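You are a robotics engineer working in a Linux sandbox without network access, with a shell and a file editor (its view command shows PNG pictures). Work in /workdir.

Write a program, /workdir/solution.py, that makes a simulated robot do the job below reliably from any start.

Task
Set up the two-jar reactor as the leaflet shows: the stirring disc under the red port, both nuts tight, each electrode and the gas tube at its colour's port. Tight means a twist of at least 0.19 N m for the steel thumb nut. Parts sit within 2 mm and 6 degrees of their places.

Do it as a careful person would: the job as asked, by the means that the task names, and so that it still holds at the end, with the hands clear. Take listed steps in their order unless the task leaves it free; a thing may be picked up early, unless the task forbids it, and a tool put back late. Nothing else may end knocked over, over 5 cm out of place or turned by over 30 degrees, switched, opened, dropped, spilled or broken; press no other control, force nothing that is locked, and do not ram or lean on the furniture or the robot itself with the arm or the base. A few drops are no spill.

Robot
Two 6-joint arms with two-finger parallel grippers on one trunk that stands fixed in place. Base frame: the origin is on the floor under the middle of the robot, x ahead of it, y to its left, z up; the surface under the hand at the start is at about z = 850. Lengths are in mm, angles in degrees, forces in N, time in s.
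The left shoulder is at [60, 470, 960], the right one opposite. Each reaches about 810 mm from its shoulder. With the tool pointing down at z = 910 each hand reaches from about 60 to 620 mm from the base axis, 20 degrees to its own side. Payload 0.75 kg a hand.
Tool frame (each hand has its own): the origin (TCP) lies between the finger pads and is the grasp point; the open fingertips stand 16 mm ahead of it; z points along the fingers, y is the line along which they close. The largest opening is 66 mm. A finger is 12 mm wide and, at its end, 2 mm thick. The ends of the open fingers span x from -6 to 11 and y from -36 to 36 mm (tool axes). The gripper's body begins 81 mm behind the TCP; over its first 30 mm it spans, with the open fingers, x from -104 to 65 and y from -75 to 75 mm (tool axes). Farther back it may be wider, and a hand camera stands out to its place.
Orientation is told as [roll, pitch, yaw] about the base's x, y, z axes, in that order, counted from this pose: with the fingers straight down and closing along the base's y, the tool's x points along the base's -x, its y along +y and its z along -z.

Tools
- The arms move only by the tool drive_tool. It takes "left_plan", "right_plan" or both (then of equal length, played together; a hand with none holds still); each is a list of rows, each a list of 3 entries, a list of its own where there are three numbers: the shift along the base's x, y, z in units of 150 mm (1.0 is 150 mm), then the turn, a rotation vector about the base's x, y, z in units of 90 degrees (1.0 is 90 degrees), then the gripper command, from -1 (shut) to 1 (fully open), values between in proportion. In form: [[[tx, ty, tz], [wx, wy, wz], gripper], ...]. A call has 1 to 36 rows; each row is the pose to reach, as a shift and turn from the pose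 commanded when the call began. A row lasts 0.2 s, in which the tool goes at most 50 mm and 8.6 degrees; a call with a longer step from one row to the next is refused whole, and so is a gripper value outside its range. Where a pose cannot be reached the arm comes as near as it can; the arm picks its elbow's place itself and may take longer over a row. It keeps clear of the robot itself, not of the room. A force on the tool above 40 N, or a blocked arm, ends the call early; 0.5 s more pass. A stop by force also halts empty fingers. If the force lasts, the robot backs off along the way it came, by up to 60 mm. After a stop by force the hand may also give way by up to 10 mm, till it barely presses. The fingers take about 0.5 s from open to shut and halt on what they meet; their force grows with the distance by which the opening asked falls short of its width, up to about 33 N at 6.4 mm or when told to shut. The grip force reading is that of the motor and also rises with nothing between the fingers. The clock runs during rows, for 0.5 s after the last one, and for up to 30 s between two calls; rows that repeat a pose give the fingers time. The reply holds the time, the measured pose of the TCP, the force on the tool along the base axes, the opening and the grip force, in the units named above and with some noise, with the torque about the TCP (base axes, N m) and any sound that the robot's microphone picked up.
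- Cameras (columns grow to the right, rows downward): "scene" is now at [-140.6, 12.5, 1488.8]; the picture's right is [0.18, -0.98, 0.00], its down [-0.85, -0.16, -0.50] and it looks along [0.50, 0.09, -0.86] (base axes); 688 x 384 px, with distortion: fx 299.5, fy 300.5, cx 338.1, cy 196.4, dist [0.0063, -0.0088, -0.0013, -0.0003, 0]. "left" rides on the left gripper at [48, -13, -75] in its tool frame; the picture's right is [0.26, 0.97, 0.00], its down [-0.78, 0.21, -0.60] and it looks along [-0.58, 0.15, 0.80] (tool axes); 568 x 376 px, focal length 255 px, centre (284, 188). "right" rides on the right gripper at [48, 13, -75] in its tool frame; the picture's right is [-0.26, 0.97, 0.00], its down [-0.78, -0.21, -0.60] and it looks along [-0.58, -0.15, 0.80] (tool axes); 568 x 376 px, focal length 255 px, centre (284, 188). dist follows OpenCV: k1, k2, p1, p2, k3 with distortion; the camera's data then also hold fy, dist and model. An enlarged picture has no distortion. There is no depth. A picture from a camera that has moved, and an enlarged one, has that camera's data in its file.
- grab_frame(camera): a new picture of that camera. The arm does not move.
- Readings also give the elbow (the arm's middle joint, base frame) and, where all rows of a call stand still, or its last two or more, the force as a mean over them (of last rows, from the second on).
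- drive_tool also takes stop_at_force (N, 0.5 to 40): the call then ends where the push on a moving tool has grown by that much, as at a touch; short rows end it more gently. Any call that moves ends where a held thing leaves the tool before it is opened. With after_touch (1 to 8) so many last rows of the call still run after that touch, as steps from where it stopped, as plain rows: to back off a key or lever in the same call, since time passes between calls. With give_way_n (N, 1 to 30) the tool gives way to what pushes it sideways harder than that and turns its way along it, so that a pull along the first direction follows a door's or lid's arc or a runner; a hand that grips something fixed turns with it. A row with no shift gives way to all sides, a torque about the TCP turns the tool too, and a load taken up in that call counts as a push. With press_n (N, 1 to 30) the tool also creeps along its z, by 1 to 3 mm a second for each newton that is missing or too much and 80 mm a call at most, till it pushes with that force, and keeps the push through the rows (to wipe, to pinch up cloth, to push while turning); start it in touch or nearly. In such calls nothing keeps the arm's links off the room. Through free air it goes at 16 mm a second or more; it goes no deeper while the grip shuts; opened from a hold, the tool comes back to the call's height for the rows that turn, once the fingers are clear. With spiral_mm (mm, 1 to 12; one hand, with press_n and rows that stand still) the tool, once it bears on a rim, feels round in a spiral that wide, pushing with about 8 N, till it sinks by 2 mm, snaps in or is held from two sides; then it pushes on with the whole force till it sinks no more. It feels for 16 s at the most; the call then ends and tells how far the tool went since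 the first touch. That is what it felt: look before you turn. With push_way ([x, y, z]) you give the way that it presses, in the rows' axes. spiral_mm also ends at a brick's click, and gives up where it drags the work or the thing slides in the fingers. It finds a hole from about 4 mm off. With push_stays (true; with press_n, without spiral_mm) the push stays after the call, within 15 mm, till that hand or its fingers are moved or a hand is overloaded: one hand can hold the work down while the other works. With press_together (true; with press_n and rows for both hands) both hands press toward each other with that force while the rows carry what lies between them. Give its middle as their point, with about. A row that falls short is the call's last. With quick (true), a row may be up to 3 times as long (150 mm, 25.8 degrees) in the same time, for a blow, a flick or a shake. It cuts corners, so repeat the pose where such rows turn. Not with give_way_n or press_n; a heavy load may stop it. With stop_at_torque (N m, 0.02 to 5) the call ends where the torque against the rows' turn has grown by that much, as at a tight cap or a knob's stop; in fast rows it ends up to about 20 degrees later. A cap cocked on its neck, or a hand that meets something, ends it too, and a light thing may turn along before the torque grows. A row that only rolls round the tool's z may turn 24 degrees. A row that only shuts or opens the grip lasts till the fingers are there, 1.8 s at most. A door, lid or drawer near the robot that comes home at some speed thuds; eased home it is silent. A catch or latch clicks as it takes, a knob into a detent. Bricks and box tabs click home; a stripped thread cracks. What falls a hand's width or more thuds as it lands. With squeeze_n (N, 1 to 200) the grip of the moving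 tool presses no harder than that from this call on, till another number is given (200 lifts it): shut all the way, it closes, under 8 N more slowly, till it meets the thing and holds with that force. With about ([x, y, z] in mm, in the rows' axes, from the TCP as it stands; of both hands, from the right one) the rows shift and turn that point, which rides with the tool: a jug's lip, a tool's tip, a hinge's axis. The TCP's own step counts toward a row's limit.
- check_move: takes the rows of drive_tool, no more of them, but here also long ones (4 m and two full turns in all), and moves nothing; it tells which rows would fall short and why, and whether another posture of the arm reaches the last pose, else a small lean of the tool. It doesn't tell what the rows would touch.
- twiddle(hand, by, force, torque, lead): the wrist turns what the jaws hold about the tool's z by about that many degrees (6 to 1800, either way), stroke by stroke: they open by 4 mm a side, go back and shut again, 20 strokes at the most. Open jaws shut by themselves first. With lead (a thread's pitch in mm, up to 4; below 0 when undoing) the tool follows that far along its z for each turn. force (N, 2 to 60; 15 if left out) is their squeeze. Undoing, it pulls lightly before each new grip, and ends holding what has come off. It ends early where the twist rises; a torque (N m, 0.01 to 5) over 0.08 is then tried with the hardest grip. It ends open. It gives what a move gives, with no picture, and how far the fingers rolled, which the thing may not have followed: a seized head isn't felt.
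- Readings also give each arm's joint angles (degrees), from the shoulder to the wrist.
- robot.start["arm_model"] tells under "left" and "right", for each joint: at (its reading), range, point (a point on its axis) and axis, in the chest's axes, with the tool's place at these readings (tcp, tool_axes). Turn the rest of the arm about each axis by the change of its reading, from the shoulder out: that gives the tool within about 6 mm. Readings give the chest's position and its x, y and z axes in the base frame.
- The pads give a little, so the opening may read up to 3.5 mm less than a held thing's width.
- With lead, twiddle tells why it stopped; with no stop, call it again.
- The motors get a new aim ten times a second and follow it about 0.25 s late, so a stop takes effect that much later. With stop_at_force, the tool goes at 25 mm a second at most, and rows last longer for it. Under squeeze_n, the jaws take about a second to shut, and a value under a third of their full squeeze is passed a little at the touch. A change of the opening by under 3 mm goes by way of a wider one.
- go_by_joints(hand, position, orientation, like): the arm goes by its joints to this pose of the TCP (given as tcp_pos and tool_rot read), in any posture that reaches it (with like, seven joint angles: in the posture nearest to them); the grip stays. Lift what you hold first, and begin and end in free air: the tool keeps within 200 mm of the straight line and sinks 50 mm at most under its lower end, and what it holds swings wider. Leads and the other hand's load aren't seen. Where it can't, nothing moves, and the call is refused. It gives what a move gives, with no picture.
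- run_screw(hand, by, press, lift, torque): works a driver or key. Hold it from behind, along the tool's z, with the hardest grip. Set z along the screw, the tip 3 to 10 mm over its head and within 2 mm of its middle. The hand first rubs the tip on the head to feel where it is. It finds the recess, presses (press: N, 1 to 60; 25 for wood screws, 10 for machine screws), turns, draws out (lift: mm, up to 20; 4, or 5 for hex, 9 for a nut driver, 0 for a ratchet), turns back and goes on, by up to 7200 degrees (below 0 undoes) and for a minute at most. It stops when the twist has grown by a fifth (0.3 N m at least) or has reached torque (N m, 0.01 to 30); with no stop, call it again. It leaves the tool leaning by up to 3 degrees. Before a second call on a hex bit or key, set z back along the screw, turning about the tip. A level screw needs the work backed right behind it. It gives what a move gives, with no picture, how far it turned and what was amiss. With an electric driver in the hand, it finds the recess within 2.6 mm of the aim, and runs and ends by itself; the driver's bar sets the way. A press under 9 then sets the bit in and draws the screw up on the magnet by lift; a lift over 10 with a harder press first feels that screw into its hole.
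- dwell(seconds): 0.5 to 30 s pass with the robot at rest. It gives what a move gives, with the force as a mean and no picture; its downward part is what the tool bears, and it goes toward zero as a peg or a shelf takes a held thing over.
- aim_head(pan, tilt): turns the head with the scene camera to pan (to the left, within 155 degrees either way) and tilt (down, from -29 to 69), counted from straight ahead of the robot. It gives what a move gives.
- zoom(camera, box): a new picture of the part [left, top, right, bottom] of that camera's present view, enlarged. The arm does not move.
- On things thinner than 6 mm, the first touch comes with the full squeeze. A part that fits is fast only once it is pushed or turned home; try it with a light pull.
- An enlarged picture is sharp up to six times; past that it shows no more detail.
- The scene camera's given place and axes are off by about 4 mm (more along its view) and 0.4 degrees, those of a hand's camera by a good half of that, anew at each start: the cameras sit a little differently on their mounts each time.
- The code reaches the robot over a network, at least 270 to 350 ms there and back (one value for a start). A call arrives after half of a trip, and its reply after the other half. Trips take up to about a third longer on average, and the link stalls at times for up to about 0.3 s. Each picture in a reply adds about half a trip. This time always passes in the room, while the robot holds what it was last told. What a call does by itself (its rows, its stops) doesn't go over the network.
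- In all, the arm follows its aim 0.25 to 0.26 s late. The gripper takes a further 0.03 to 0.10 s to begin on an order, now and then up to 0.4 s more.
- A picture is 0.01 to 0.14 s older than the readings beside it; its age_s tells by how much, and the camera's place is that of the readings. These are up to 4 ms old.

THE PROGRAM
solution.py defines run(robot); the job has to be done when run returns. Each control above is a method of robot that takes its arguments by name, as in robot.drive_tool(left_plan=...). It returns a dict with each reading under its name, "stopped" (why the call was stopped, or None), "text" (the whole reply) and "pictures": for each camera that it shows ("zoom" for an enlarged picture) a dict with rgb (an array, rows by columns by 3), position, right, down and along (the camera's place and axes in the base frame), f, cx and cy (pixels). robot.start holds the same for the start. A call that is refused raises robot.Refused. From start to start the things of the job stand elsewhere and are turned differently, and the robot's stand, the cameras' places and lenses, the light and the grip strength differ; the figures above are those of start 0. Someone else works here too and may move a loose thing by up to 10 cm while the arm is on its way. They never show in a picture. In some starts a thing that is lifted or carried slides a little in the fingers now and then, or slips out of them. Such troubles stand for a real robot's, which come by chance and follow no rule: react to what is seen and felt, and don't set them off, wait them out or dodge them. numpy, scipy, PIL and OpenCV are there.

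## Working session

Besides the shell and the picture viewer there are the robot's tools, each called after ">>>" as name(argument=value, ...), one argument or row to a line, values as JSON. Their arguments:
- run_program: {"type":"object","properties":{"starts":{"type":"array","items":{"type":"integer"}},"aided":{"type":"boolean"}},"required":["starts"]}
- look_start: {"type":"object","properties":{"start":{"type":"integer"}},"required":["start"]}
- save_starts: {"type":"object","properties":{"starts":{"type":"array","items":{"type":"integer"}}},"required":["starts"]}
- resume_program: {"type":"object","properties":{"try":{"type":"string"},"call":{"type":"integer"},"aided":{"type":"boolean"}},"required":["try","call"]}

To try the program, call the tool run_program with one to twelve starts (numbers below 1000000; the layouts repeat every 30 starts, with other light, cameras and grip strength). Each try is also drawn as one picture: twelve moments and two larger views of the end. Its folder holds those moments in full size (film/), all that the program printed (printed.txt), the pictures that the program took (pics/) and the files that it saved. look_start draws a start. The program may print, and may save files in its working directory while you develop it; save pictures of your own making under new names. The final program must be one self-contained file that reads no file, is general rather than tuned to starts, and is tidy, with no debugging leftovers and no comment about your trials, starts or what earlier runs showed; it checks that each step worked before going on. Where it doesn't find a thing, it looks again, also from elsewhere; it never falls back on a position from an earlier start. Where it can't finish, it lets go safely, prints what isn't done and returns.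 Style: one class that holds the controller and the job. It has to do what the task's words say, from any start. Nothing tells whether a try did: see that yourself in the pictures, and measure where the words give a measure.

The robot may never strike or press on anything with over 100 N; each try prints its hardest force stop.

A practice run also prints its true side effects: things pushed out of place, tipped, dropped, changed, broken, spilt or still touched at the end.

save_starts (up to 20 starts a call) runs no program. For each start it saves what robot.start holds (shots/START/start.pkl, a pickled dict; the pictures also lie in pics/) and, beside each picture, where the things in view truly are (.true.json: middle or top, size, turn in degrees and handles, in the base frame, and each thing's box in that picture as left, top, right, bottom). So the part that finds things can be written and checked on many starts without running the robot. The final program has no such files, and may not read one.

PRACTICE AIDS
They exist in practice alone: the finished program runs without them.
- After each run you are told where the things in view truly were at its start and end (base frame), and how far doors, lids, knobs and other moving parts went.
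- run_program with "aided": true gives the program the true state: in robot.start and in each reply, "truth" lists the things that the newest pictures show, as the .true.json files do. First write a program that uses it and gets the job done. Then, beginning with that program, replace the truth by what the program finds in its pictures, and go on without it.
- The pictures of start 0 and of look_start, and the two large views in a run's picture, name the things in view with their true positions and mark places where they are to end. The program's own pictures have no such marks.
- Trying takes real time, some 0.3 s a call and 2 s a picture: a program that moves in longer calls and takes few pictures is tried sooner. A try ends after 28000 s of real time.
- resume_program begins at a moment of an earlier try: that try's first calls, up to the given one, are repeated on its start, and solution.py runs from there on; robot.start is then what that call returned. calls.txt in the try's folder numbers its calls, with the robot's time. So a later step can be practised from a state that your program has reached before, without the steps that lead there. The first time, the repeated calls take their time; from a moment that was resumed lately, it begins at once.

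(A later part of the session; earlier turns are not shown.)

```bash
cd /workdir && cat src/b_things.py
```

```text
# ---------------------------------------------------------------- the things of the job

MAT_HEIGHT = 856.
TABLE = -6.
MAT = block((-87.5, -390, TABLE), (127.7, 390, 0), 12)
HOLDER_HOLES = [(102, y) for y in (-50, 0, 50)]
HOLDER_TOP, RACK_TOP = 12., 77.2
BOARD = [MAT, block((88, -70, 0), (116, 70, HOLDER_TOP), 3),
         *[ring(5.8, HOLDER_TOP, *at) for at in HOLDER_HOLES],
         block((19.7, -386, 70), (110, -144, RACK_TOP), 1)]
RACK_SHADE = [wedge([[1, 0, 0, 110], [-1, 0, 0, -21], [0, 1, 0, -144], [0, -1, 0, 386],
                     [0, 0, 1, 70], [0, 0, -1, 0]])]
LEAFLET = [block((-1, -131, 0), (1, 291, 315))]
LEAFLET_POSE = shift(135) @ spin(Y, 32 * DEG)

WELL_Y, POST_Y, FLOOR, WELL_TOP, POST_TOP, STUD_TOP = 52., 98., 14., 26., 92., 113.4
STAND = [block((-37.4, -109.8, 2), (37.4, 109.8, FLOOR - .8), 1)] + [
    solid for s in (-1, 1) for solid in (
        tube(33.85, FLOOR - .6, WELL_TOP - .3, 28.8, y=s * WELL_Y),
        tube(5, FLOOR - .6, 87.3, y=s * POST_Y), tube(10.9, 87.3, POST_TOP, y=s * POST_Y),
        tube(2.7, POST_TOP, STUD_TOP - .7, y=s * POST_Y))]

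PORTS = {'red': (-14, 59), 'green': (14, 59), 'yellow': (-14, -59), 'blue': (14, -59)}
LEG_Y, LID_TOP = 39., 10.
LID = [block((-28, -110, 0), (28, 110, LID_TOP), 7)]
LID += [ring(r, LID_TOP, 0, s * y) for s in (-1, 1) for r, y in ((3.5, POST_Y), (4.5, LEG_Y))]
LID += [ring(r, LID_TOP, *at) for at in PORTS.values() for r in (5.7, 11.4)]

ELECTRODE = [tube(3, 0, 72), tube(7, 72, 90), tube(1, 90, 102)]
BRIDGE = [rod((0, -26, 113), (0, 26, 113), 4)] + [
    solid for s in (-1, 1) for solid in (
        tube(4, 0, 62, y=s * LEG_Y), tube(7, 62, 68, y=s * LEG_Y),
        rod((0, s * LEG_Y, 68), (0, s * LEG_Y, 100), 4))]
JAR_BORE = 25.8
SHAPES = {
    'jar': [tube(28.45, 1, 70, JAR_BORE)],
    'disc': [tube(10, 3, 7)],
    'collar': [rod((0, 0, 0), (0, 0, 7.2), 24.5), tube(29, 7.2, 15, 21)],
    'lid': LID,
    'nut': [rod((0, 0, 0), (0, 0, 4.5), 6), tube(12.8, 4.5, 13), ring(3.3, 13)],
    'bushing': [tube(5.3, 0, 9), tube(8, 9, 18), ring(3.2, 18)],
    'red': ELECTRODE, 'green': ELECTRODE, 'yellow': ELECTRODE,
    'blue': [tube(3, 0, 70), tube(8, 70, 90), tube(2, 90, 104)],
    'bridge': BRIDGE,
}

# How each part is gripped: its width there, how low on it the fingertips may reach, how far
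# behind the tips its middle lies, and how far the tool may lean from the part's axis.
GRIPS = {name: Record(width=w, floor=f, depth=d, lean=l) for names, (w, f, d, l) in {
    ('jar',): (57, 44, 14, 50), ('disc',): (20, 5.5, 2.5, 50), ('collar',): (58, 8, 4, 50),
    ('lid',): (56, 1.5, 5, 40), ('nut',): (26, 3.5, 5.5, 50), ('bushing',): (16, 10.2, 5, 70),
    ('red', 'green', 'yellow'): (14, 74, 8, 70), ('blue',): (16, 73, 8, 70),
    ('bridge',): (8, 105, 8, 50)}.items() for name in names}
LONG_PARTS = ('lid', 'bridge')
LOOKS = {n: Record(hint=.15) for n in ('jar', 'collar', 'disc', 'nut', 'bushing')}
HUES = {'collar': (6, 17, 130), 'red': (172, 5, 110), 'green': (55, 88, 90),
        'yellow': (17, 32, 120), 'blue': (107, 122, 110)}
SURVEY = {'left': [(0, 50), (-55, 130), (-55, 380), (55, 420), (170, 400), (55, 210), (65, 40)],
          'right': [(0, -50), (-55, -200), (-55, -420), (70, -450), (180, -370), (180, -200),
                    (65, -100)]}
HOVER = 14.
LID_CLEAR_X = -64.
AWKWARD = 25.
SPARE_SPOTS = [(-66, y) for y in range(-120, 121, 40)] + [
    (x, y) for x in (-60, 0, 60) for y in (180, 250, 320)] + [(-60, -200), (-60, -270)]


def place(name, seat, depth):
    """A step of the leaflet: a part, its pose on the stand, and how far it sinks into it."""
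    return Record(name=name, seat=seat, depth=depth)


LID_SEAT = shift(z=POST_TOP)
STEPS = [
    *[place('jar', shift(0, s * WELL_Y, FLOOR), WELL_TOP - FLOOR) for s in (-1, 1)],
    place('disc', shift(0, WELL_Y, FLOOR + 4), 66),
    *[place('collar', shift(0, s * WELL_Y, POST_TOP - 15), 7) for s in (-1, 1)],
    place('lid', LID_SEAT, STUD_TOP - POST_TOP),
    *[place('nut', LID_SEAT @ shift(0, s * POST_Y, LID_TOP), STUD_TOP - POST_TOP - LID_TOP)
      for s in (1, -1)],
    *[place('bushing', LID_SEAT @ shift(*PORTS[colour], LID_TOP - 9), 9)
      for colour in ('green', 'red', 'yellow')],
    *[place(colour, LID_SEAT @ shift(*PORTS[colour], LID_TOP + 9 - 72), 72)
      for colour in ('green', 'red', 'yellow')],
    place('blue', LID_SEAT @ shift(*PORTS['blue'], LID_TOP - 70), 70),
    place('bridge', LID_SEAT @ shift(z=LID_TOP - 62), 62)]


def part(name, pose):
    return body(name, SHAPES[name], pose, clear=name == 'jar')


def extent(thing):
    """Points on a thing, in the work frame."""
    return carry(thing.pose, skin(thing.solids, 8))


def middle(thing):
    points = extent(thing)
    return (points.min(0) + points.max(0)) / 2


def grasp(name, tilt):
    """The tool's pose on a part, leaning by tilt about the line along which the fingers close."""
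    g = GRIPS[name]
    height = g.floor + g.depth * np.cos(tilt) + 4.9 * abs(np.sin(tilt))
    across = spin(Z, np.pi / 2 * (name in LONG_PARTS))
    return (shift(z=height) @ across @ spin(Y, -tilt) @ DOWN
            @ shift(-PAD_MIDDLE, 0, g.depth - FINGER_TIP))


# ---------------------------------------------------------------- room to move

CELL, CORNER, CELLS = 1.5, np.array([-450., -780.]), (600, 1040)
MARGINS = np.array([0, 1.5, 3, 4.5, 6, 9, 12, 15, 21])


def cells_of(points):
    """The height map's cells under points, counted row by row."""
    row, column = (np.clip((points[..., k] - CORNER[k]) / CELL, 0, CELLS[k] - 1).astype(int)
                   for k in (X, Y))
    return row * CELLS[Y] + column


def piled(heights, bodies):
    """A height map with the bodies added."""
    heights = heights.copy()
    for b in bodies:
        points = carry(b.pose, skin(b.solids, 1.2))
        np.maximum.at(heights.ravel(), cells_of(points), points[:, Z].astype(np.float32))
    return heights


def widened(heights):
    """The height map grown sideways by each of the margins."""
    layers = [heights]
    for count, step in enumerate(np.diff(MARGINS / CELL).round().astype(int)):
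        form = cv2.MORPH_RECT if count == 1 else cv2.MORPH_ELLIPSE
        layers.append(cv2.dilate(layers[-1], cv2.getStructuringElement(form, (2 * step + 1,) * 2)))
    return [layer.ravel() for layer in layers]


def clearance(terrain, points, below=0.):
    """How far each point, lowered by below, is from the terrain sideways; -1 inside it."""
    cells, heights = cells_of(points), points[..., Z] - below
    near = terrain[-1][cells] >= heights
    cells, heights = cells[near], heights[near]
    room = np.full(near.shape, MARGINS[-1])
    room[near] = np.r_[-1, MARGINS][sum(layer[cells] < heights for layer in terrain)]
    return room
```

```bash
cd /workdir && cat src/c_vision.py
```

```text
# ---------------------------------------------------------------- fitting outlines to pictures

def view_of(picture, pose):
    """A picture with its lens, its camera's pose and what hides things in it."""
    return Record(rgb=picture['rgb'], focal=picture['f'], pose=pose, covers=[], maps={},
                  centre=np.array([picture['cx'], picture['cy']]))


def told_pose(picture):
    return framed(np.c_[picture['right'], picture['down'], picture['along']], picture['position'])


def project(view, points):
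    local = (points - view.pose[:3, 3]) @ view.pose[:3, :3]
    return view.centre + view.focal * local[..., :2] / np.maximum(local[..., 2:], 1)


def in_frame(view, pixels, border=3):
    return ((pixels > border) & (pixels < np.array(view.rgb.shape[1::-1]) - border)).all(-1)


def edge_field(rgb, blur):
    """Squared colour gradient as a vector of twice its angle, so that its sign doesn't count."""
    smooth = cv2.GaussianBlur(np.sqrt(rgb.astype(np.float32) + 8), (0, 0), blur)
    gx, gy = (cv2.Scharr(smooth, cv2.CV_32F, k, 1 - k, scale=1 / 32) for k in (1, 0))
    add = np.ones((1, 3), np.float32)
    return np.dstack([cv2.transform(gx * gx - gy * gy, add), cv2.transform(2 * gx * gy, add)])


def edges(view, blur):
    """The view's edge field in units of its grain."""
    if blur not in view.maps:
        field = edge_field(view.rgb, blur)
        view.maps[blur] = field / (6 * np.median(norm(field[::3, ::3], axis=2)) + 1e-4 / blur ** 2)
    return view.maps[blur]


def softened(field):
    """An edge field in which all clear edges count alike."""
    return field / (np.hypot(field[..., :1], field[..., 1:]) + 2)


def doubled(normals):
    x, y = normals[..., 0], normals[..., 1]
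    return np.stack([x * x - y * y, 2 * x * y], -1)


def sample(image, pixels, method=cv2.INTER_LINEAR):
    pixels = pixels.astype(np.float32)
    return cv2.remap(image, pixels[..., 0], pixels[..., 1], method)


def contour(view, bodies, others=()):
    """Points and tangents of the bodies' outlines that show in the view."""
    eye = view.pose[:3, 3]
    points, tangents = [], []
    for b in bodies:
        p, t = outline(b.solids, point(inv(b.pose), *eye))
        points.append(carry(b.pose, p))
        tangents.append(t @ b.pose[:3, :3].T)
    points, tangents = np.vstack(points), np.vstack(tangents)
    shown = in_frame(view, project(view, points))
    shown[shown] = ~hidden([*bodies, *others, *view.covers], eye, points[shown])
    return points[shown], tangents[shown]


def pixel_normals(view, points, tangents):
    pixels = project(view, points)
    along = unit(project(view, points + .01 * tangents) - pixels)
    return pixels, along[..., ::-1] * [-1, 1]


def edge_peaks(view, pixels, normals, reach, blur):
    """Offsets and strengths of the edges that cross the normals within reach."""
    steps = np.arange(-reach, reach + .1, .5)
    field = sample(edges(view, blur), pixels[:, None] + steps[:, None] * normals[:, None],
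                   cv2.INTER_CUBIC)
    across = (field * doubled(normals)[:, None]).sum(2)
    before, at, after = across[:, :-2], across[:, 1:-1], across[:, 2:]
    peak = (at > before) & (at >= after) & (at > .75 * norm(field[:, 1:-1], axis=2))
    offset = steps[1:-1] + .25 * (before - after) / np.minimum(before - 2 * at + after, -1e-9)
    at = np.where(peak, at, 0)
    return np.where(peak, offset, 0), at / (at + 1.5) * (1 + .15 * np.log1p(at ** .5))


def best_slide(view, pixels, normals, reach, blur):
    """The shift of an outline, within reach pixels, that lays it best on the view's edges."""
    field = np.pad(softened(edges(view, blur)), ((reach, reach), (reach, reach), (0, 0)))
    planes = np.ascontiguousarray(field.transpose(2, 0, 1))
    size = 2 * reach + 1
    votes = np.zeros((size, size), np.float32)
    for (u, v), (a, b) in zip(np.round(pixels).astype(int), doubled(normals).astype(np.float32)):
        votes += a * planes[0, v:v + size, u:u + size] + b * planes[1, v:v + size, u:u + size]
    v, u = np.unravel_index(votes.argmax(), votes.shape)
    return votes[v, u] / max(len(pixels), 1), np.array([u - reach, v - reach])


def pixel_slopes(view, points, normals, pivot):
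    """How far each pixel moves along its normal when the points shift and turn about pivot."""
    local = (points - view.pose[:3, 3]) @ view.pose[:3, :3]
    ray = np.c_[normals, -(normals * local[:, :2]).sum(1) / local[:, 2]] * view.focal / local[:, 2:]
    ray = ray @ view.pose[:3, :3].T
    return np.c_[ray, np.cross(points - pivot, ray)]


def motion(step, pivot):
    return nudged(shift(*pivot), step) @ shift(*-pivot)


def moved(bodies, T):
    return [body(b.name, b.solids, T @ b.pose, b.clear) for b in bodies]


def rough_step(view, bodies, pivot, cov, others=()):
    """Searches the view widely for the bodies, as far as cov allows them to be off."""
    points, tangents = contour(view, bodies, others)
    if len(points) < 8:
        return np.zeros(6)
    keep = slice(None, None, 1 + len(points) // 500)
    points, tangents = points[keep], tangents[keep]
    middle = points.mean(0)
    slide = pixel_slopes(view, np.array([middle, middle]), np.eye(2), pivot)
    slide_cov = slide @ cov @ slide.T + 1e-3 * np.eye(2)
    gain = cov @ slide.T @ inv(slide_cov)
    reach = int(np.clip(3 * np.diag(slide_cov).max() ** .5, 2, 60))

    # What a slide in the picture can't make up for is tried in steps along its two chief ways.
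    pixels, normals = pixel_normals(view, points, tangents)
    slopes = pixel_slopes(view, points, normals, pivot)
    root = np.linalg.cholesky(cov - gain @ slide @ cov + 1e-9 * cov)
    sizes, ways = np.linalg.svd(slopes @ root / len(points) ** .5, full_matrices=False)[1:]
    counts = np.minimum(np.round(sizes[:2] * .9), 3).astype(int)
    best = (-np.inf, None)
    for i in range(-counts[0], counts[0] + 1):
        for j in range(-counts[1], counts[1] + 1):
            step = root @ (2.2 * np.array([i, j]) / (counts + .5) @ ways[:2])
            T = motion(step, pivot)
            pixels, normals = pixel_normals(view, carry(T, points), tangents @ T[:3, :3].T)
            shown = in_frame(view, pixels)
            score, offset = best_slide(view, pixels[shown], normals[shown], reach, 1.2)
            if score * shown.mean() > best[0]:
                best = (score * shown.mean(), step + gain @ offset)
    return best[1]


FINE = ((4, 1.), (2.5, 1.), (1.5, .7))
COARSE = ((8, 1.2), (6, 1.2)) + FINE


def fit(views, bodies, pivot, cov, others=(), step=np.zeros(6), rounds=FINE):
    """The rigid step about pivot that lays the bodies' outlines on the views' edges.

    cov tells how far off the bodies may be. The result holds the step, its covariance, the share
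    of the outline that lies on an edge, and the number of outline points in view.
    """
    prior = inv(cov)
    for reach, blur in rounds:
        T = motion(step, pivot)
        found = []
        for view in views:
            points, tangents = contour(view, moved(bodies, T), others)
            if len(points):
                pixels, normals = pixel_normals(view, points, tangents)
                found.append((view, carry(inv(T), points), pixels, normals,
                              *edge_peaks(view, pixels, normals, reach + 1, blur)))
        for width in reach * np.array([.7, .5, .35]):
            T = motion(step, pivot)
            weight, pull, matched, count = prior.copy(), -prior @ step, 0., 0
            for view, points, pixels, normals, offsets, strengths in found:
                points = carry(T, points)
                misses = offsets - ((project(view, points) - pixels) * normals).sum(1)[:, None]
                trust = strengths / (1 + (misses / width) ** 2) ** 2
                pick = np.arange(len(points)), trust.argmax(1)
                slopes = pixel_slopes(view, points, normals, pivot + step[:3])
                weighted = slopes.T * trust[pick] / (4 * width) ** 2
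                weight += weighted @ slopes
                pull += weighted @ misses[pick]
                near = abs(misses[pick]) < max(1, view.focal / 700)
                matched += np.minimum(strengths[pick], 1) @ near
                count += len(points)
            step = step + np.linalg.solve(weight, pull)
    return Record(step=step, cov=inv(weight), score=matched / max(count, 1), count=count)


def search(views, bodies, pivot, cov, others=()):
    """Like fit, for bodies that may be many pixels off in the first view."""
    step = rough_step(views[0], bodies, pivot, cov, others)
    return fit(views, bodies, pivot, cov, others, step, COARSE)


def votes(view, bodies, spots, tile, shades=(), most=60):
    """The share of the bodies' outline that lies on edges when they are shifted to each spot."""
    field = softened(edges(view, 1.))
    shares = np.zeros(len(spots))
    tiles = spots[:, :2] // tile @ [1, 1000]
    for here in (tiles == k for k in np.unique(tiles)):
        centre = spots[here].mean(0)
        eye = view.pose[:3, 3] - centre
        points, tangents = (np.vstack(a) for a in zip(*(outline(b.solids, eye) for b in bodies)))
        shown = np.flatnonzero(~hidden([*bodies, *shades], eye, points))
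        shown = shown[np.linspace(0, len(shown) - 1, min(most, len(shown))).astype(int)]
        normals = doubled(pixel_normals(view, points[shown] + centre, tangents[shown])[1])
        pixels = project(view, points[shown] + spots[here, None])
        shares[here] = (sample(field, pixels) * normals).sum(2).mean(1)
    return shares


def board_place(view, bodies, shades):
    """Where the work frame's origin lies in the base frame, by a view of the scene camera."""
    spots = np.stack(np.meshgrid(np.arange(150, 620, 5.), np.arange(-300, 400, 5.), MAT_HEIGHT),
                     -1).reshape(-1, 3)
    origin = spots[votes(view, bodies, spots, 120, shades, 500).argmax()]
    T = shift(*origin)
    found = fit([view], moved(bodies, T), origin, spread((5, 5, 3), .4), moved(shades, T))
    return origin + found.step[:3], found.score


# ---------------------------------------------------------------- finding the loose parts

def ground_grid(step):
    """Points on the mat and on the table around it."""
    x, y = np.meshgrid(np.arange(-150, 300, step), np.arange(-560, 620, step))
    spots = np.c_[x.ravel(), y.ravel(), np.zeros(x.size)]
    spots[:, Z] = np.where(past_mat(spots)[0] < 0, 0, TABLE)
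    return spots


def past_mat(spots):
    """How far spots lie outside the mat, and the way out across its nearest edge."""
    over = spots @ MAT.normals[[0, 1, 3, 4]].T - MAT.bounds[[0, 1, 3, 4]]
    return over.max(-1), MAT.normals[[0, 1, 3, 4]][over.argmax(-1)]


def in_sight(view, spots, things, height=10.):
    """Which spots the view shows from near enough and steeply enough."""
    eye, tops = view.pose[:3, 3], spots + height * UP
    rays = eye - tops
    shown = in_frame(view, project(view, tops), 8) & (rays[:, Z] > .55 * norm(rays, axis=1))
    shown[shown] = ~hidden([*things, *view.covers], eye, tops[shown])
    return shown


def colour_mask(rgb, colour):
    hue, saturation, value = cv2.split(cv2.cvtColor(rgb, cv2.COLOR_RGB2HSV))
    low, high, least = HUES[colour]
    return ((hue.astype(int) - low) % 180 <= (high - low) % 180) & (saturation > least) & (value > 40)


def on_plane(view, pixels, height):
    rays = np.c_[(pixels - view.centre) / view.focal, np.ones(len(pixels))] @ view.pose[:3, :3].T
    return view.pose[:3, 3] + rays * (height - view.pose[Z, 3]) / np.minimum(rays[:, Z:], -1e-6)


def blobs(view, colour, height, least, most):
    """The middles of patches of a colour, of an area between least and most, at a height."""
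    stats, middles = cv2.connectedComponentsWithStats(
        colour_mask(view.rgb, colour).astype(np.uint8))[2:]
    spots = on_plane(view, middles[1:], height)
    areas = stats[1:, cv2.CC_STAT_AREA] * (norm(spots - view.pose[:3, 3], axis=1) / view.focal) ** 2
    return spots[(areas > least) & (areas < most)]


def hints(view, name, things):
    """Places where the view may show a part that stands on the ground, the likeliest first."""
    spots = ground_grid(2.)
    top = skin(SHAPES[name], 8)[:, Z].max()
    spots = spots[in_sight(view, spots, [], top)]
    shares = votes(view, [part(name, np.eye(4))], spots, 60)
    found = []
    order = np.argsort(-shares)[:(shares > LOOKS[name].hint).sum()]
    order = order[in_sight(view, spots[order], things, top)]
    while len(order):
        found.append((shares[order[0]], spots[order[0]]))
        order = order[norm(spots[order] - spots[order[0]], axis=1) > .7 * GRIPS[name].width]
    return found
```

```bash
cd /workdir && cat src/d_robot.py
```

```text
# ---------------------------------------------------------------- the robot at work

class Trouble(Exception):
    """A step didn't go as it should."""


class Reactor:
    """Drives the two arms through the steps of the leaflet."""

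    def __init__(self, robot):
        self.robot = robot
        self.reply = robot.start
        self.arms = [self.new_arm(name) for name in SIDES]
        self.board = body('board', BOARD)
        self.stand = body('stand', STAND)
        self.shades = [body('rack', RACK_SHADE), body('leaflet', LEAFLET, LEAFLET_POSE)]
        self.ground = np.full(CELLS, TABLE, np.float32)
        self.mapped = None, None
        self.loose = []
        self.placed = []
        self.todo = list(STEPS)
        self.note(robot.start)
        for arm in self.arms:
            picture = robot.start['pictures'][arm.name]
            arm.told_mount = inv(shift(*arm.shoulder) @ arm.read) @ told_pose(picture)

    def new_arm(self, name):
        start = self.robot.start
        shoulder = np.add(start['chest position'], start['arm_model'][name]['point'][1])
        return Record(name=name, side=SIDES[name], shoulder=shoulder, base=None, read=None,
                      errors=np.zeros(39), cov=np.diag(ERROR_SIZES ** 2), seen_at=np.zeros(6),
                      mount=camera_mount(SIDES[name]), tip=np.eye(4), opening=WIDEST,
                      width=WIDEST, force=np.zeros(3), lag=np.zeros(6), held=None, parked=False)

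    # ------------------------------------------------------------ readings and the arms' model

    def note(self, reply):
        self.reply = reply
        for arm in self.arms:
            turn = Rotation.from_euler('xyz', reply[arm.name + '_tool_rot'], degrees=True)
            place = reply[arm.name + '_tcp_pos'] - arm.shoulder
            arm.read = framed(turn.as_matrix() @ DOWN[:3, :3], place)
            arm.width = reply[arm.name + '_grip_width']
            arm.force = np.array(reply[arm.name + '_wrist_force'])
        return reply

    def tool(self, arm, joints=None):
        """Where the tool truly is in the work frame, now or at these joint readings."""
        joints = inverse(arm.read) if joints is None else joints
        return arm.base @ forward(joints, arm.errors)[0] @ arm.tip

    def rough_joints(self, arm, tools):
        return inverse(inv(arm.base @ shift(*arm.errors[SHIFTS][:3])) @ tools) - arm.errors[OFFSETS]

    def joints_for(self, arm, tool):
        """The joint readings at which the tool truly has this pose."""
        joints = self.rough_joints(arm, tool)
        goal = inv(arm.base) @ tool @ inv(arm.tip)
        scale = np.array([1, 1, 1, 200, 200, 200])
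        for _ in range(6):
            pose, slopes = forward(joints, arm.errors)
            J = slopes[:, OFFSETS] * scale[:, None]
            joints = joints + np.linalg.solve(J.T @ J + 30 * np.eye(6),
                                              J.T @ (gap(goal, pose) * scale))
        return joints

    def reading_for(self, arm, tool):
        return forward(self.joints_for(arm, tool))[0]

    # ------------------------------------------------------------ moving

    def send(self, arm, path, rest=0, **options):
        """Drives through poses as the arm reads them; tells why it was stopped, if it was.

        A joint trails its command by FRICTION_LAG, so one that turns round gets that much extra.
        """
        path = list(path) + [path[-1]] * rest
        while path:
            joints = start = inverse(arm.read)
            rows, lag = [], arm.lag
            for pose in path[:36]:
                if rows and norm(gap(pose, arm.read)[3:]) > 120 * DEG:
                    break
                aim = inverse(pose)
                joints, lag = aim, np.clip(lag + 10 * (aim - joints), -FRICTION_LAG, FRICTION_LAG)
                step = gap(forward(aim + lag - arm.lag)[0], arm.read)
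                rows.append([list(step[:3] / 150), list(step[3:] / (90 * DEG)),
                             2 * arm.opening / WIDEST - 1])
            del path[:len(rows)]
            self.note(self.robot.drive_tool(**{arm.name + '_plan': rows}, **options))
            end = inverse(arm.read)
            short = np.where(abs(end - start) > .5 * DEG, 0, joints - end)
            arm.lag = np.clip(lag + short, -FRICTION_LAG, FRICTION_LAG)
            if self.reply['stopped']:
                return self.reply['stopped']
            if path:
                path = stepped(straight(arm.read, path[0]), 30) + path[1:]
        return None

    def glide(self, arm, goal, pace=25, **options):
        """Moves the tool straight to goal, by pace mm a row at the most."""
        path = stepped(straight(arm.read, self.reading_for(arm, goal)), pace)
        return self.send(arm, path, **options)

    def settle(self, arm, goal, across=1., along=1.5, tries=5, pace=12):
        """Glides to goal again and again, till friction has left the tool near enough to it."""
        for _ in range(tries):
            miss = gap(goal, self.tool(arm))
            if norm(miss[:2]) < across and abs(miss[Z]) < along and norm(miss[3:]) < 1.5 * DEG:
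                return True
            if self.glide(arm, goal, pace):
                break
        return False

    def grip(self, arm, opening, **options):
        arm.opening = float(np.clip(opening, 0, WIDEST))
        self.send(arm, [arm.read], 1, **options)

    def terrain(self, without=None, things=None):
        """The height map of the things as they stand, or of those given."""
        things = [b for b in things or [self.stand, *self.loose, *self.placed] if b is not without]
        key = [b.pose.round(1).tolist() for b in things]
        if key != self.mapped[0]:
            self.mapped = key, widened(piled(self.ground, things))
        return self.mapped[1]

    def strain(self, arm, tools):
        """How ill the arm takes these tool poses: 0 at ease, infinite out of reach."""
        joints = self.rough_joints(arm, tools)
        low, high = JOINT_RANGE
        spare = np.minimum(joints - low, high - joints) / DEG
        spare[..., 2] -= np.maximum(-arm.errors[2], 0) / DEG
        cost = (np.maximum(1 - spare / [20, 15, 25, 90, 30, 40], 0) ** 2) @ [9, 9, 12, 9, 12, 9]
        return np.where(spare.min(-1) < 0, np.inf, cost)

    def posture_cost(self, arm, tools, opening, terrain):
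        """Strain and lack of room at each of these tool poses."""
        cost = self.strain(arm, tools)
        possible = np.isfinite(cost)
        points, wish = hand_points(opening)
        room = clearance(terrain, carry(tools[possible], points), .6 * (wish - 4))
        share = np.minimum(room / wish, 1).min(-1, initial=1)
        cost[possible] += np.where(share < .3, np.inf, 80 * (1 - share) ** 2)
        return cost

    def climb(self, arm, tool, height):
        """The way from a pose up to a height, drawn in where the arm's reach demands it."""
        wrist = point(tool, z=-LINKS[5, Z]) - arm.base[:3, 3]
        reach = max(norm(wrist), EASY_REACH)

        def way(t):
            rise = t * max(height - tool[Z, 3], 0)
            excess = norm(wrist[:2]) - max(reach ** 2 - (wrist[Z] + rise) ** 2, 0) ** .5
            return shift(*-max(excess, 0) * unit(wrist[:2]), rise) @ tool
        return way

    def climbing_room(self, arm, tool, height, points, terrain):
        """The least room of the points where that way leaves the vertical."""
        tools = np.array(list(map(self.climb(arm, tool, height), np.linspace(0, 1, 16))))
        tools = tools[norm(tools[:, :2, 3] - tool[:2, 3], axis=1) > 1]
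        return clearance(terrain, carry(tools, points)).min(initial=MARGINS[-1])

    def travel(self, arm, goal, pace=35):
        """Takes the tool to goal over everything that stands in the way."""
        if arm.parked:
            for other in self.arms:
                if other is not arm:
                    self.park(other)
        arm.parked = False
        terrain = self.terrain()
        points = hand_points(max(arm.opening, arm.width))[0]
        if arm.held:
            points = np.r_[points, carry(arm.held.pose, skin(arm.held.solids, 8))]

        def room(tools):
            spots = carry(np.array(tools), points)
            return sum(clearance(terrain, spots, below).min() for below in (0, 8, 20))

        start = self.tool(arm)
        wanted = min(room([start]), room([goal]))
        best = None
        for height in np.arange(min(start[Z, 3], goal[Z, 3]), 360, 20):
            up, down = self.climb(arm, start, height), self.climb(arm, goal, height)
            first, last = self.joints_for(arm, up(1)), self.joints_for(arm, down(1))
            swing = np.linspace(first, last, 3 + int(abs(last - first).max() / .06))
            tools = [self.tool(arm, q) for q in swing]
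            length = norm(np.diff([t[:3, 3] for t in tools], axis=0), axis=1).sum()
            lack = (3 * MARGINS[-1] if length > 60 else wanted) - room(tools)
            if best is None or lack < best[0]:
                best = lack, up, first, last, down
            if lack <= 0:
                break
        _, up, first, last, down = best
        path = (stepped(lambda t: self.reading_for(arm, up(t)), pace, 0)
                + stepped(lambda t: forward(first + t * (last - first))[0], pace)
                + stepped(lambda t: self.reading_for(arm, down(1 - t)), pace * .7, 0))
        stopped = self.send(arm, path)
        if stopped:
            raise Trouble('the %s arm was stopped on its way' % arm.name)

    def park(self, arm):
        """Takes the hand up and out to its own side."""
        if not arm.parked:
            self.travel(arm, arm.base @ shift(270, 30 * arm.side, 210) @ DOWN)
            arm.parked = True

    # ------------------------------------------------------------ looking

    def picture(self, arm, points=None):
        """A view of the hand's camera; with points, enlarged to the part that holds them."""
        if points is None:
            picture = self.robot.grab_frame(camera=arm.name)['pictures'][arm.name]
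            arm.read = shift(*-arm.shoulder) @ told_pose(picture) @ inv(arm.told_mount)
        else:
            whole = view_of(self.robot.start['pictures'][arm.name], self.tool(arm) @ arm.mount)
            size = np.array(whole.rgb.shape[1::-1])
            pixels = np.clip(project(whole, points), 0, size)
            half = size * np.clip(((np.ptp(pixels, axis=0) + 14) / size).max(), 1 / 6, 1) / 2
            middle = np.clip((pixels.min(0) + pixels.max(0)) / 2, half, size - half)
            box = np.clip(np.r_[middle - half, middle + half], 0, np.r_[size, size])
            picture = self.robot.zoom(camera=arm.name, box=box.tolist())['pictures']['zoom']
        return self.aimed(arm, view_of(picture, None))

    def aimed(self, arm, view):
        """The view with its pose and its covers set from where the hand now is."""
        tool = self.tool(arm)
        view.pose = tool @ arm.mount
        view.covers = [body('fingers', finger_covers(arm.width), tool)]
        return view

    def landmarks(self):
        return [self.board, self.stand] + [b for b in self.placed if b.name == 'lid']

    def things(self, *without):
        every = [self.board, self.stand, *self.shades, *self.loose, *self.placed]
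        return [b for b in every if not any(b is w for w in without)]

    def look(self, arm):
        """Takes a picture and calibrates the arm by the board and the stand in it."""
        view = self.picture(arm)
        joints = inverse(arm.read)
        keep = np.ones(39)
        keep[REMAINDER] = np.exp(-norm(joints - arm.seen_at) / .5)
        arm.errors = arm.errors * keep
        arm.cov = arm.cov * np.outer(keep, keep) + np.diag((1 - keep ** 2) * ERROR_SIZES ** 2)
        arm.seen_at = joints

        view = self.aimed(arm, view)
        pose, slopes = forward(joints, arm.errors)
        pose = arm.base @ pose
        expected = slopes @ arm.cov @ slopes.T
        marks = self.landmarks()
        others = self.things(*marks) + (moved([arm.held], self.tool(arm)) if arm.held else [])
        find = search if np.trace(expected[3:, 3:]) > (.6 * DEG) ** 2 else fit
        found = find([view], marks, pose[:3, 3], expected, others)
        view.found = found
        if found.count > 40 and found.score > .45:
            seen = inv(arm.base) @ inv(motion(found.step, pose[:3, 3])) @ pose
            before = arm.errors
            for _ in range(3):
                pose, slopes = forward(joints, arm.errors)
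                gain = arm.cov @ slopes.T @ inv(slopes @ arm.cov @ slopes.T)
                arm.errors = before + gain @ (gap(seen, pose) + slopes @ (arm.errors - before))
            gained = np.eye(39) - gain @ slopes
            arm.cov = gained @ arm.cov @ gained.T + gain @ found.cov @ gain.T
        return self.aimed(arm, view)

    def find_fingers(self, arm, views):
        """Learns from views with the fingers open where the fingertips lie from the camera."""
        nominal = camera_mount(arm.side)
        views = [Record(**{**vars(view), 'pose': nominal, 'covers': []}) for view in views]
        fingers = [body('fingers', finger_edges(arm.width))]
        found = search(views, fingers, nominal[:3, 3], spread(2.2, .15))
        arm.tip = motion(found.step, nominal[:3, 3])
        arm.mount = inv(arm.tip) @ nominal
        return found

    def vantage(self, arm, target, distance, like=DOWN):
        """A free tool pose, turned much like like, that points at target from that far."""
        yaws, tilts = np.meshgrid(np.arange(-180, 180, 15) * DEG, np.arange(-40, 61, 10) * DEG)
        turns = np.r_[[framed(like[:3, :3], (0, 0, 0))],
                      spin(Z, yaws.ravel()) @ spin(Y, -tilts.ravel()) @ DOWN]
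        unlike = Rotation.from_matrix(turns[:, :3, :3] @ like[:3, :3].T).magnitude() / DEG
        terrain, things = self.terrain(), self.things()
        options = []
        for farther in (0, 30, 70):
            tools = shift(*target) @ turns @ shift(z=-distance - farther)
            cost = self.posture_cost(arm, shift(z=-8) @ tools, WIDEST, terrain)
            cost += unlike / 4 + (lean(turns @ DOWN) / 15) ** 2 + farther / 8
            options += [(c, tool) for c, tool in zip(cost, tools) if np.isfinite(c)]
        options.sort(key=lambda option: option[0])
        for _, tool in options[:150]:
            eye = (tool @ arm.mount)[:3, 3]
            if not hidden(things, eye, np.array([target + 22 * unit(eye - target)]))[0]:
                return tool
        return None

    def find_stand(self):
        """Sets the work frame from the scene camera, with the hands out of its way."""
        for arm in self.arms:
            arm.base = shift(*arm.shoulder - [350, 0, MAT_HEIGHT])
            self.glide(arm, self.climb(arm, self.tool(arm), 300)(1), 30)
            self.park(arm)
        height, width = self.robot.start['pictures']['scene']['rgb'].shape[:2]
        picture = self.robot.zoom(camera='scene', box=[0, 0, width, height])['pictures']['zoom']
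        view = view_of(picture, told_pose(picture))
        origin, score = board_place(view, [self.board, self.stand], self.shades)
        for arm in self.arms:
            arm.base = shift(*arm.shoulder - origin)
        bases = [body('base', [tube(105, -110, -50), tube(70, -50, 60)], arm.base)
                 for arm in self.arms]
        self.ground = piled(self.ground, [self.board, self.shades[1], *bases])
        self.mapped = None, None
        return origin, score
```

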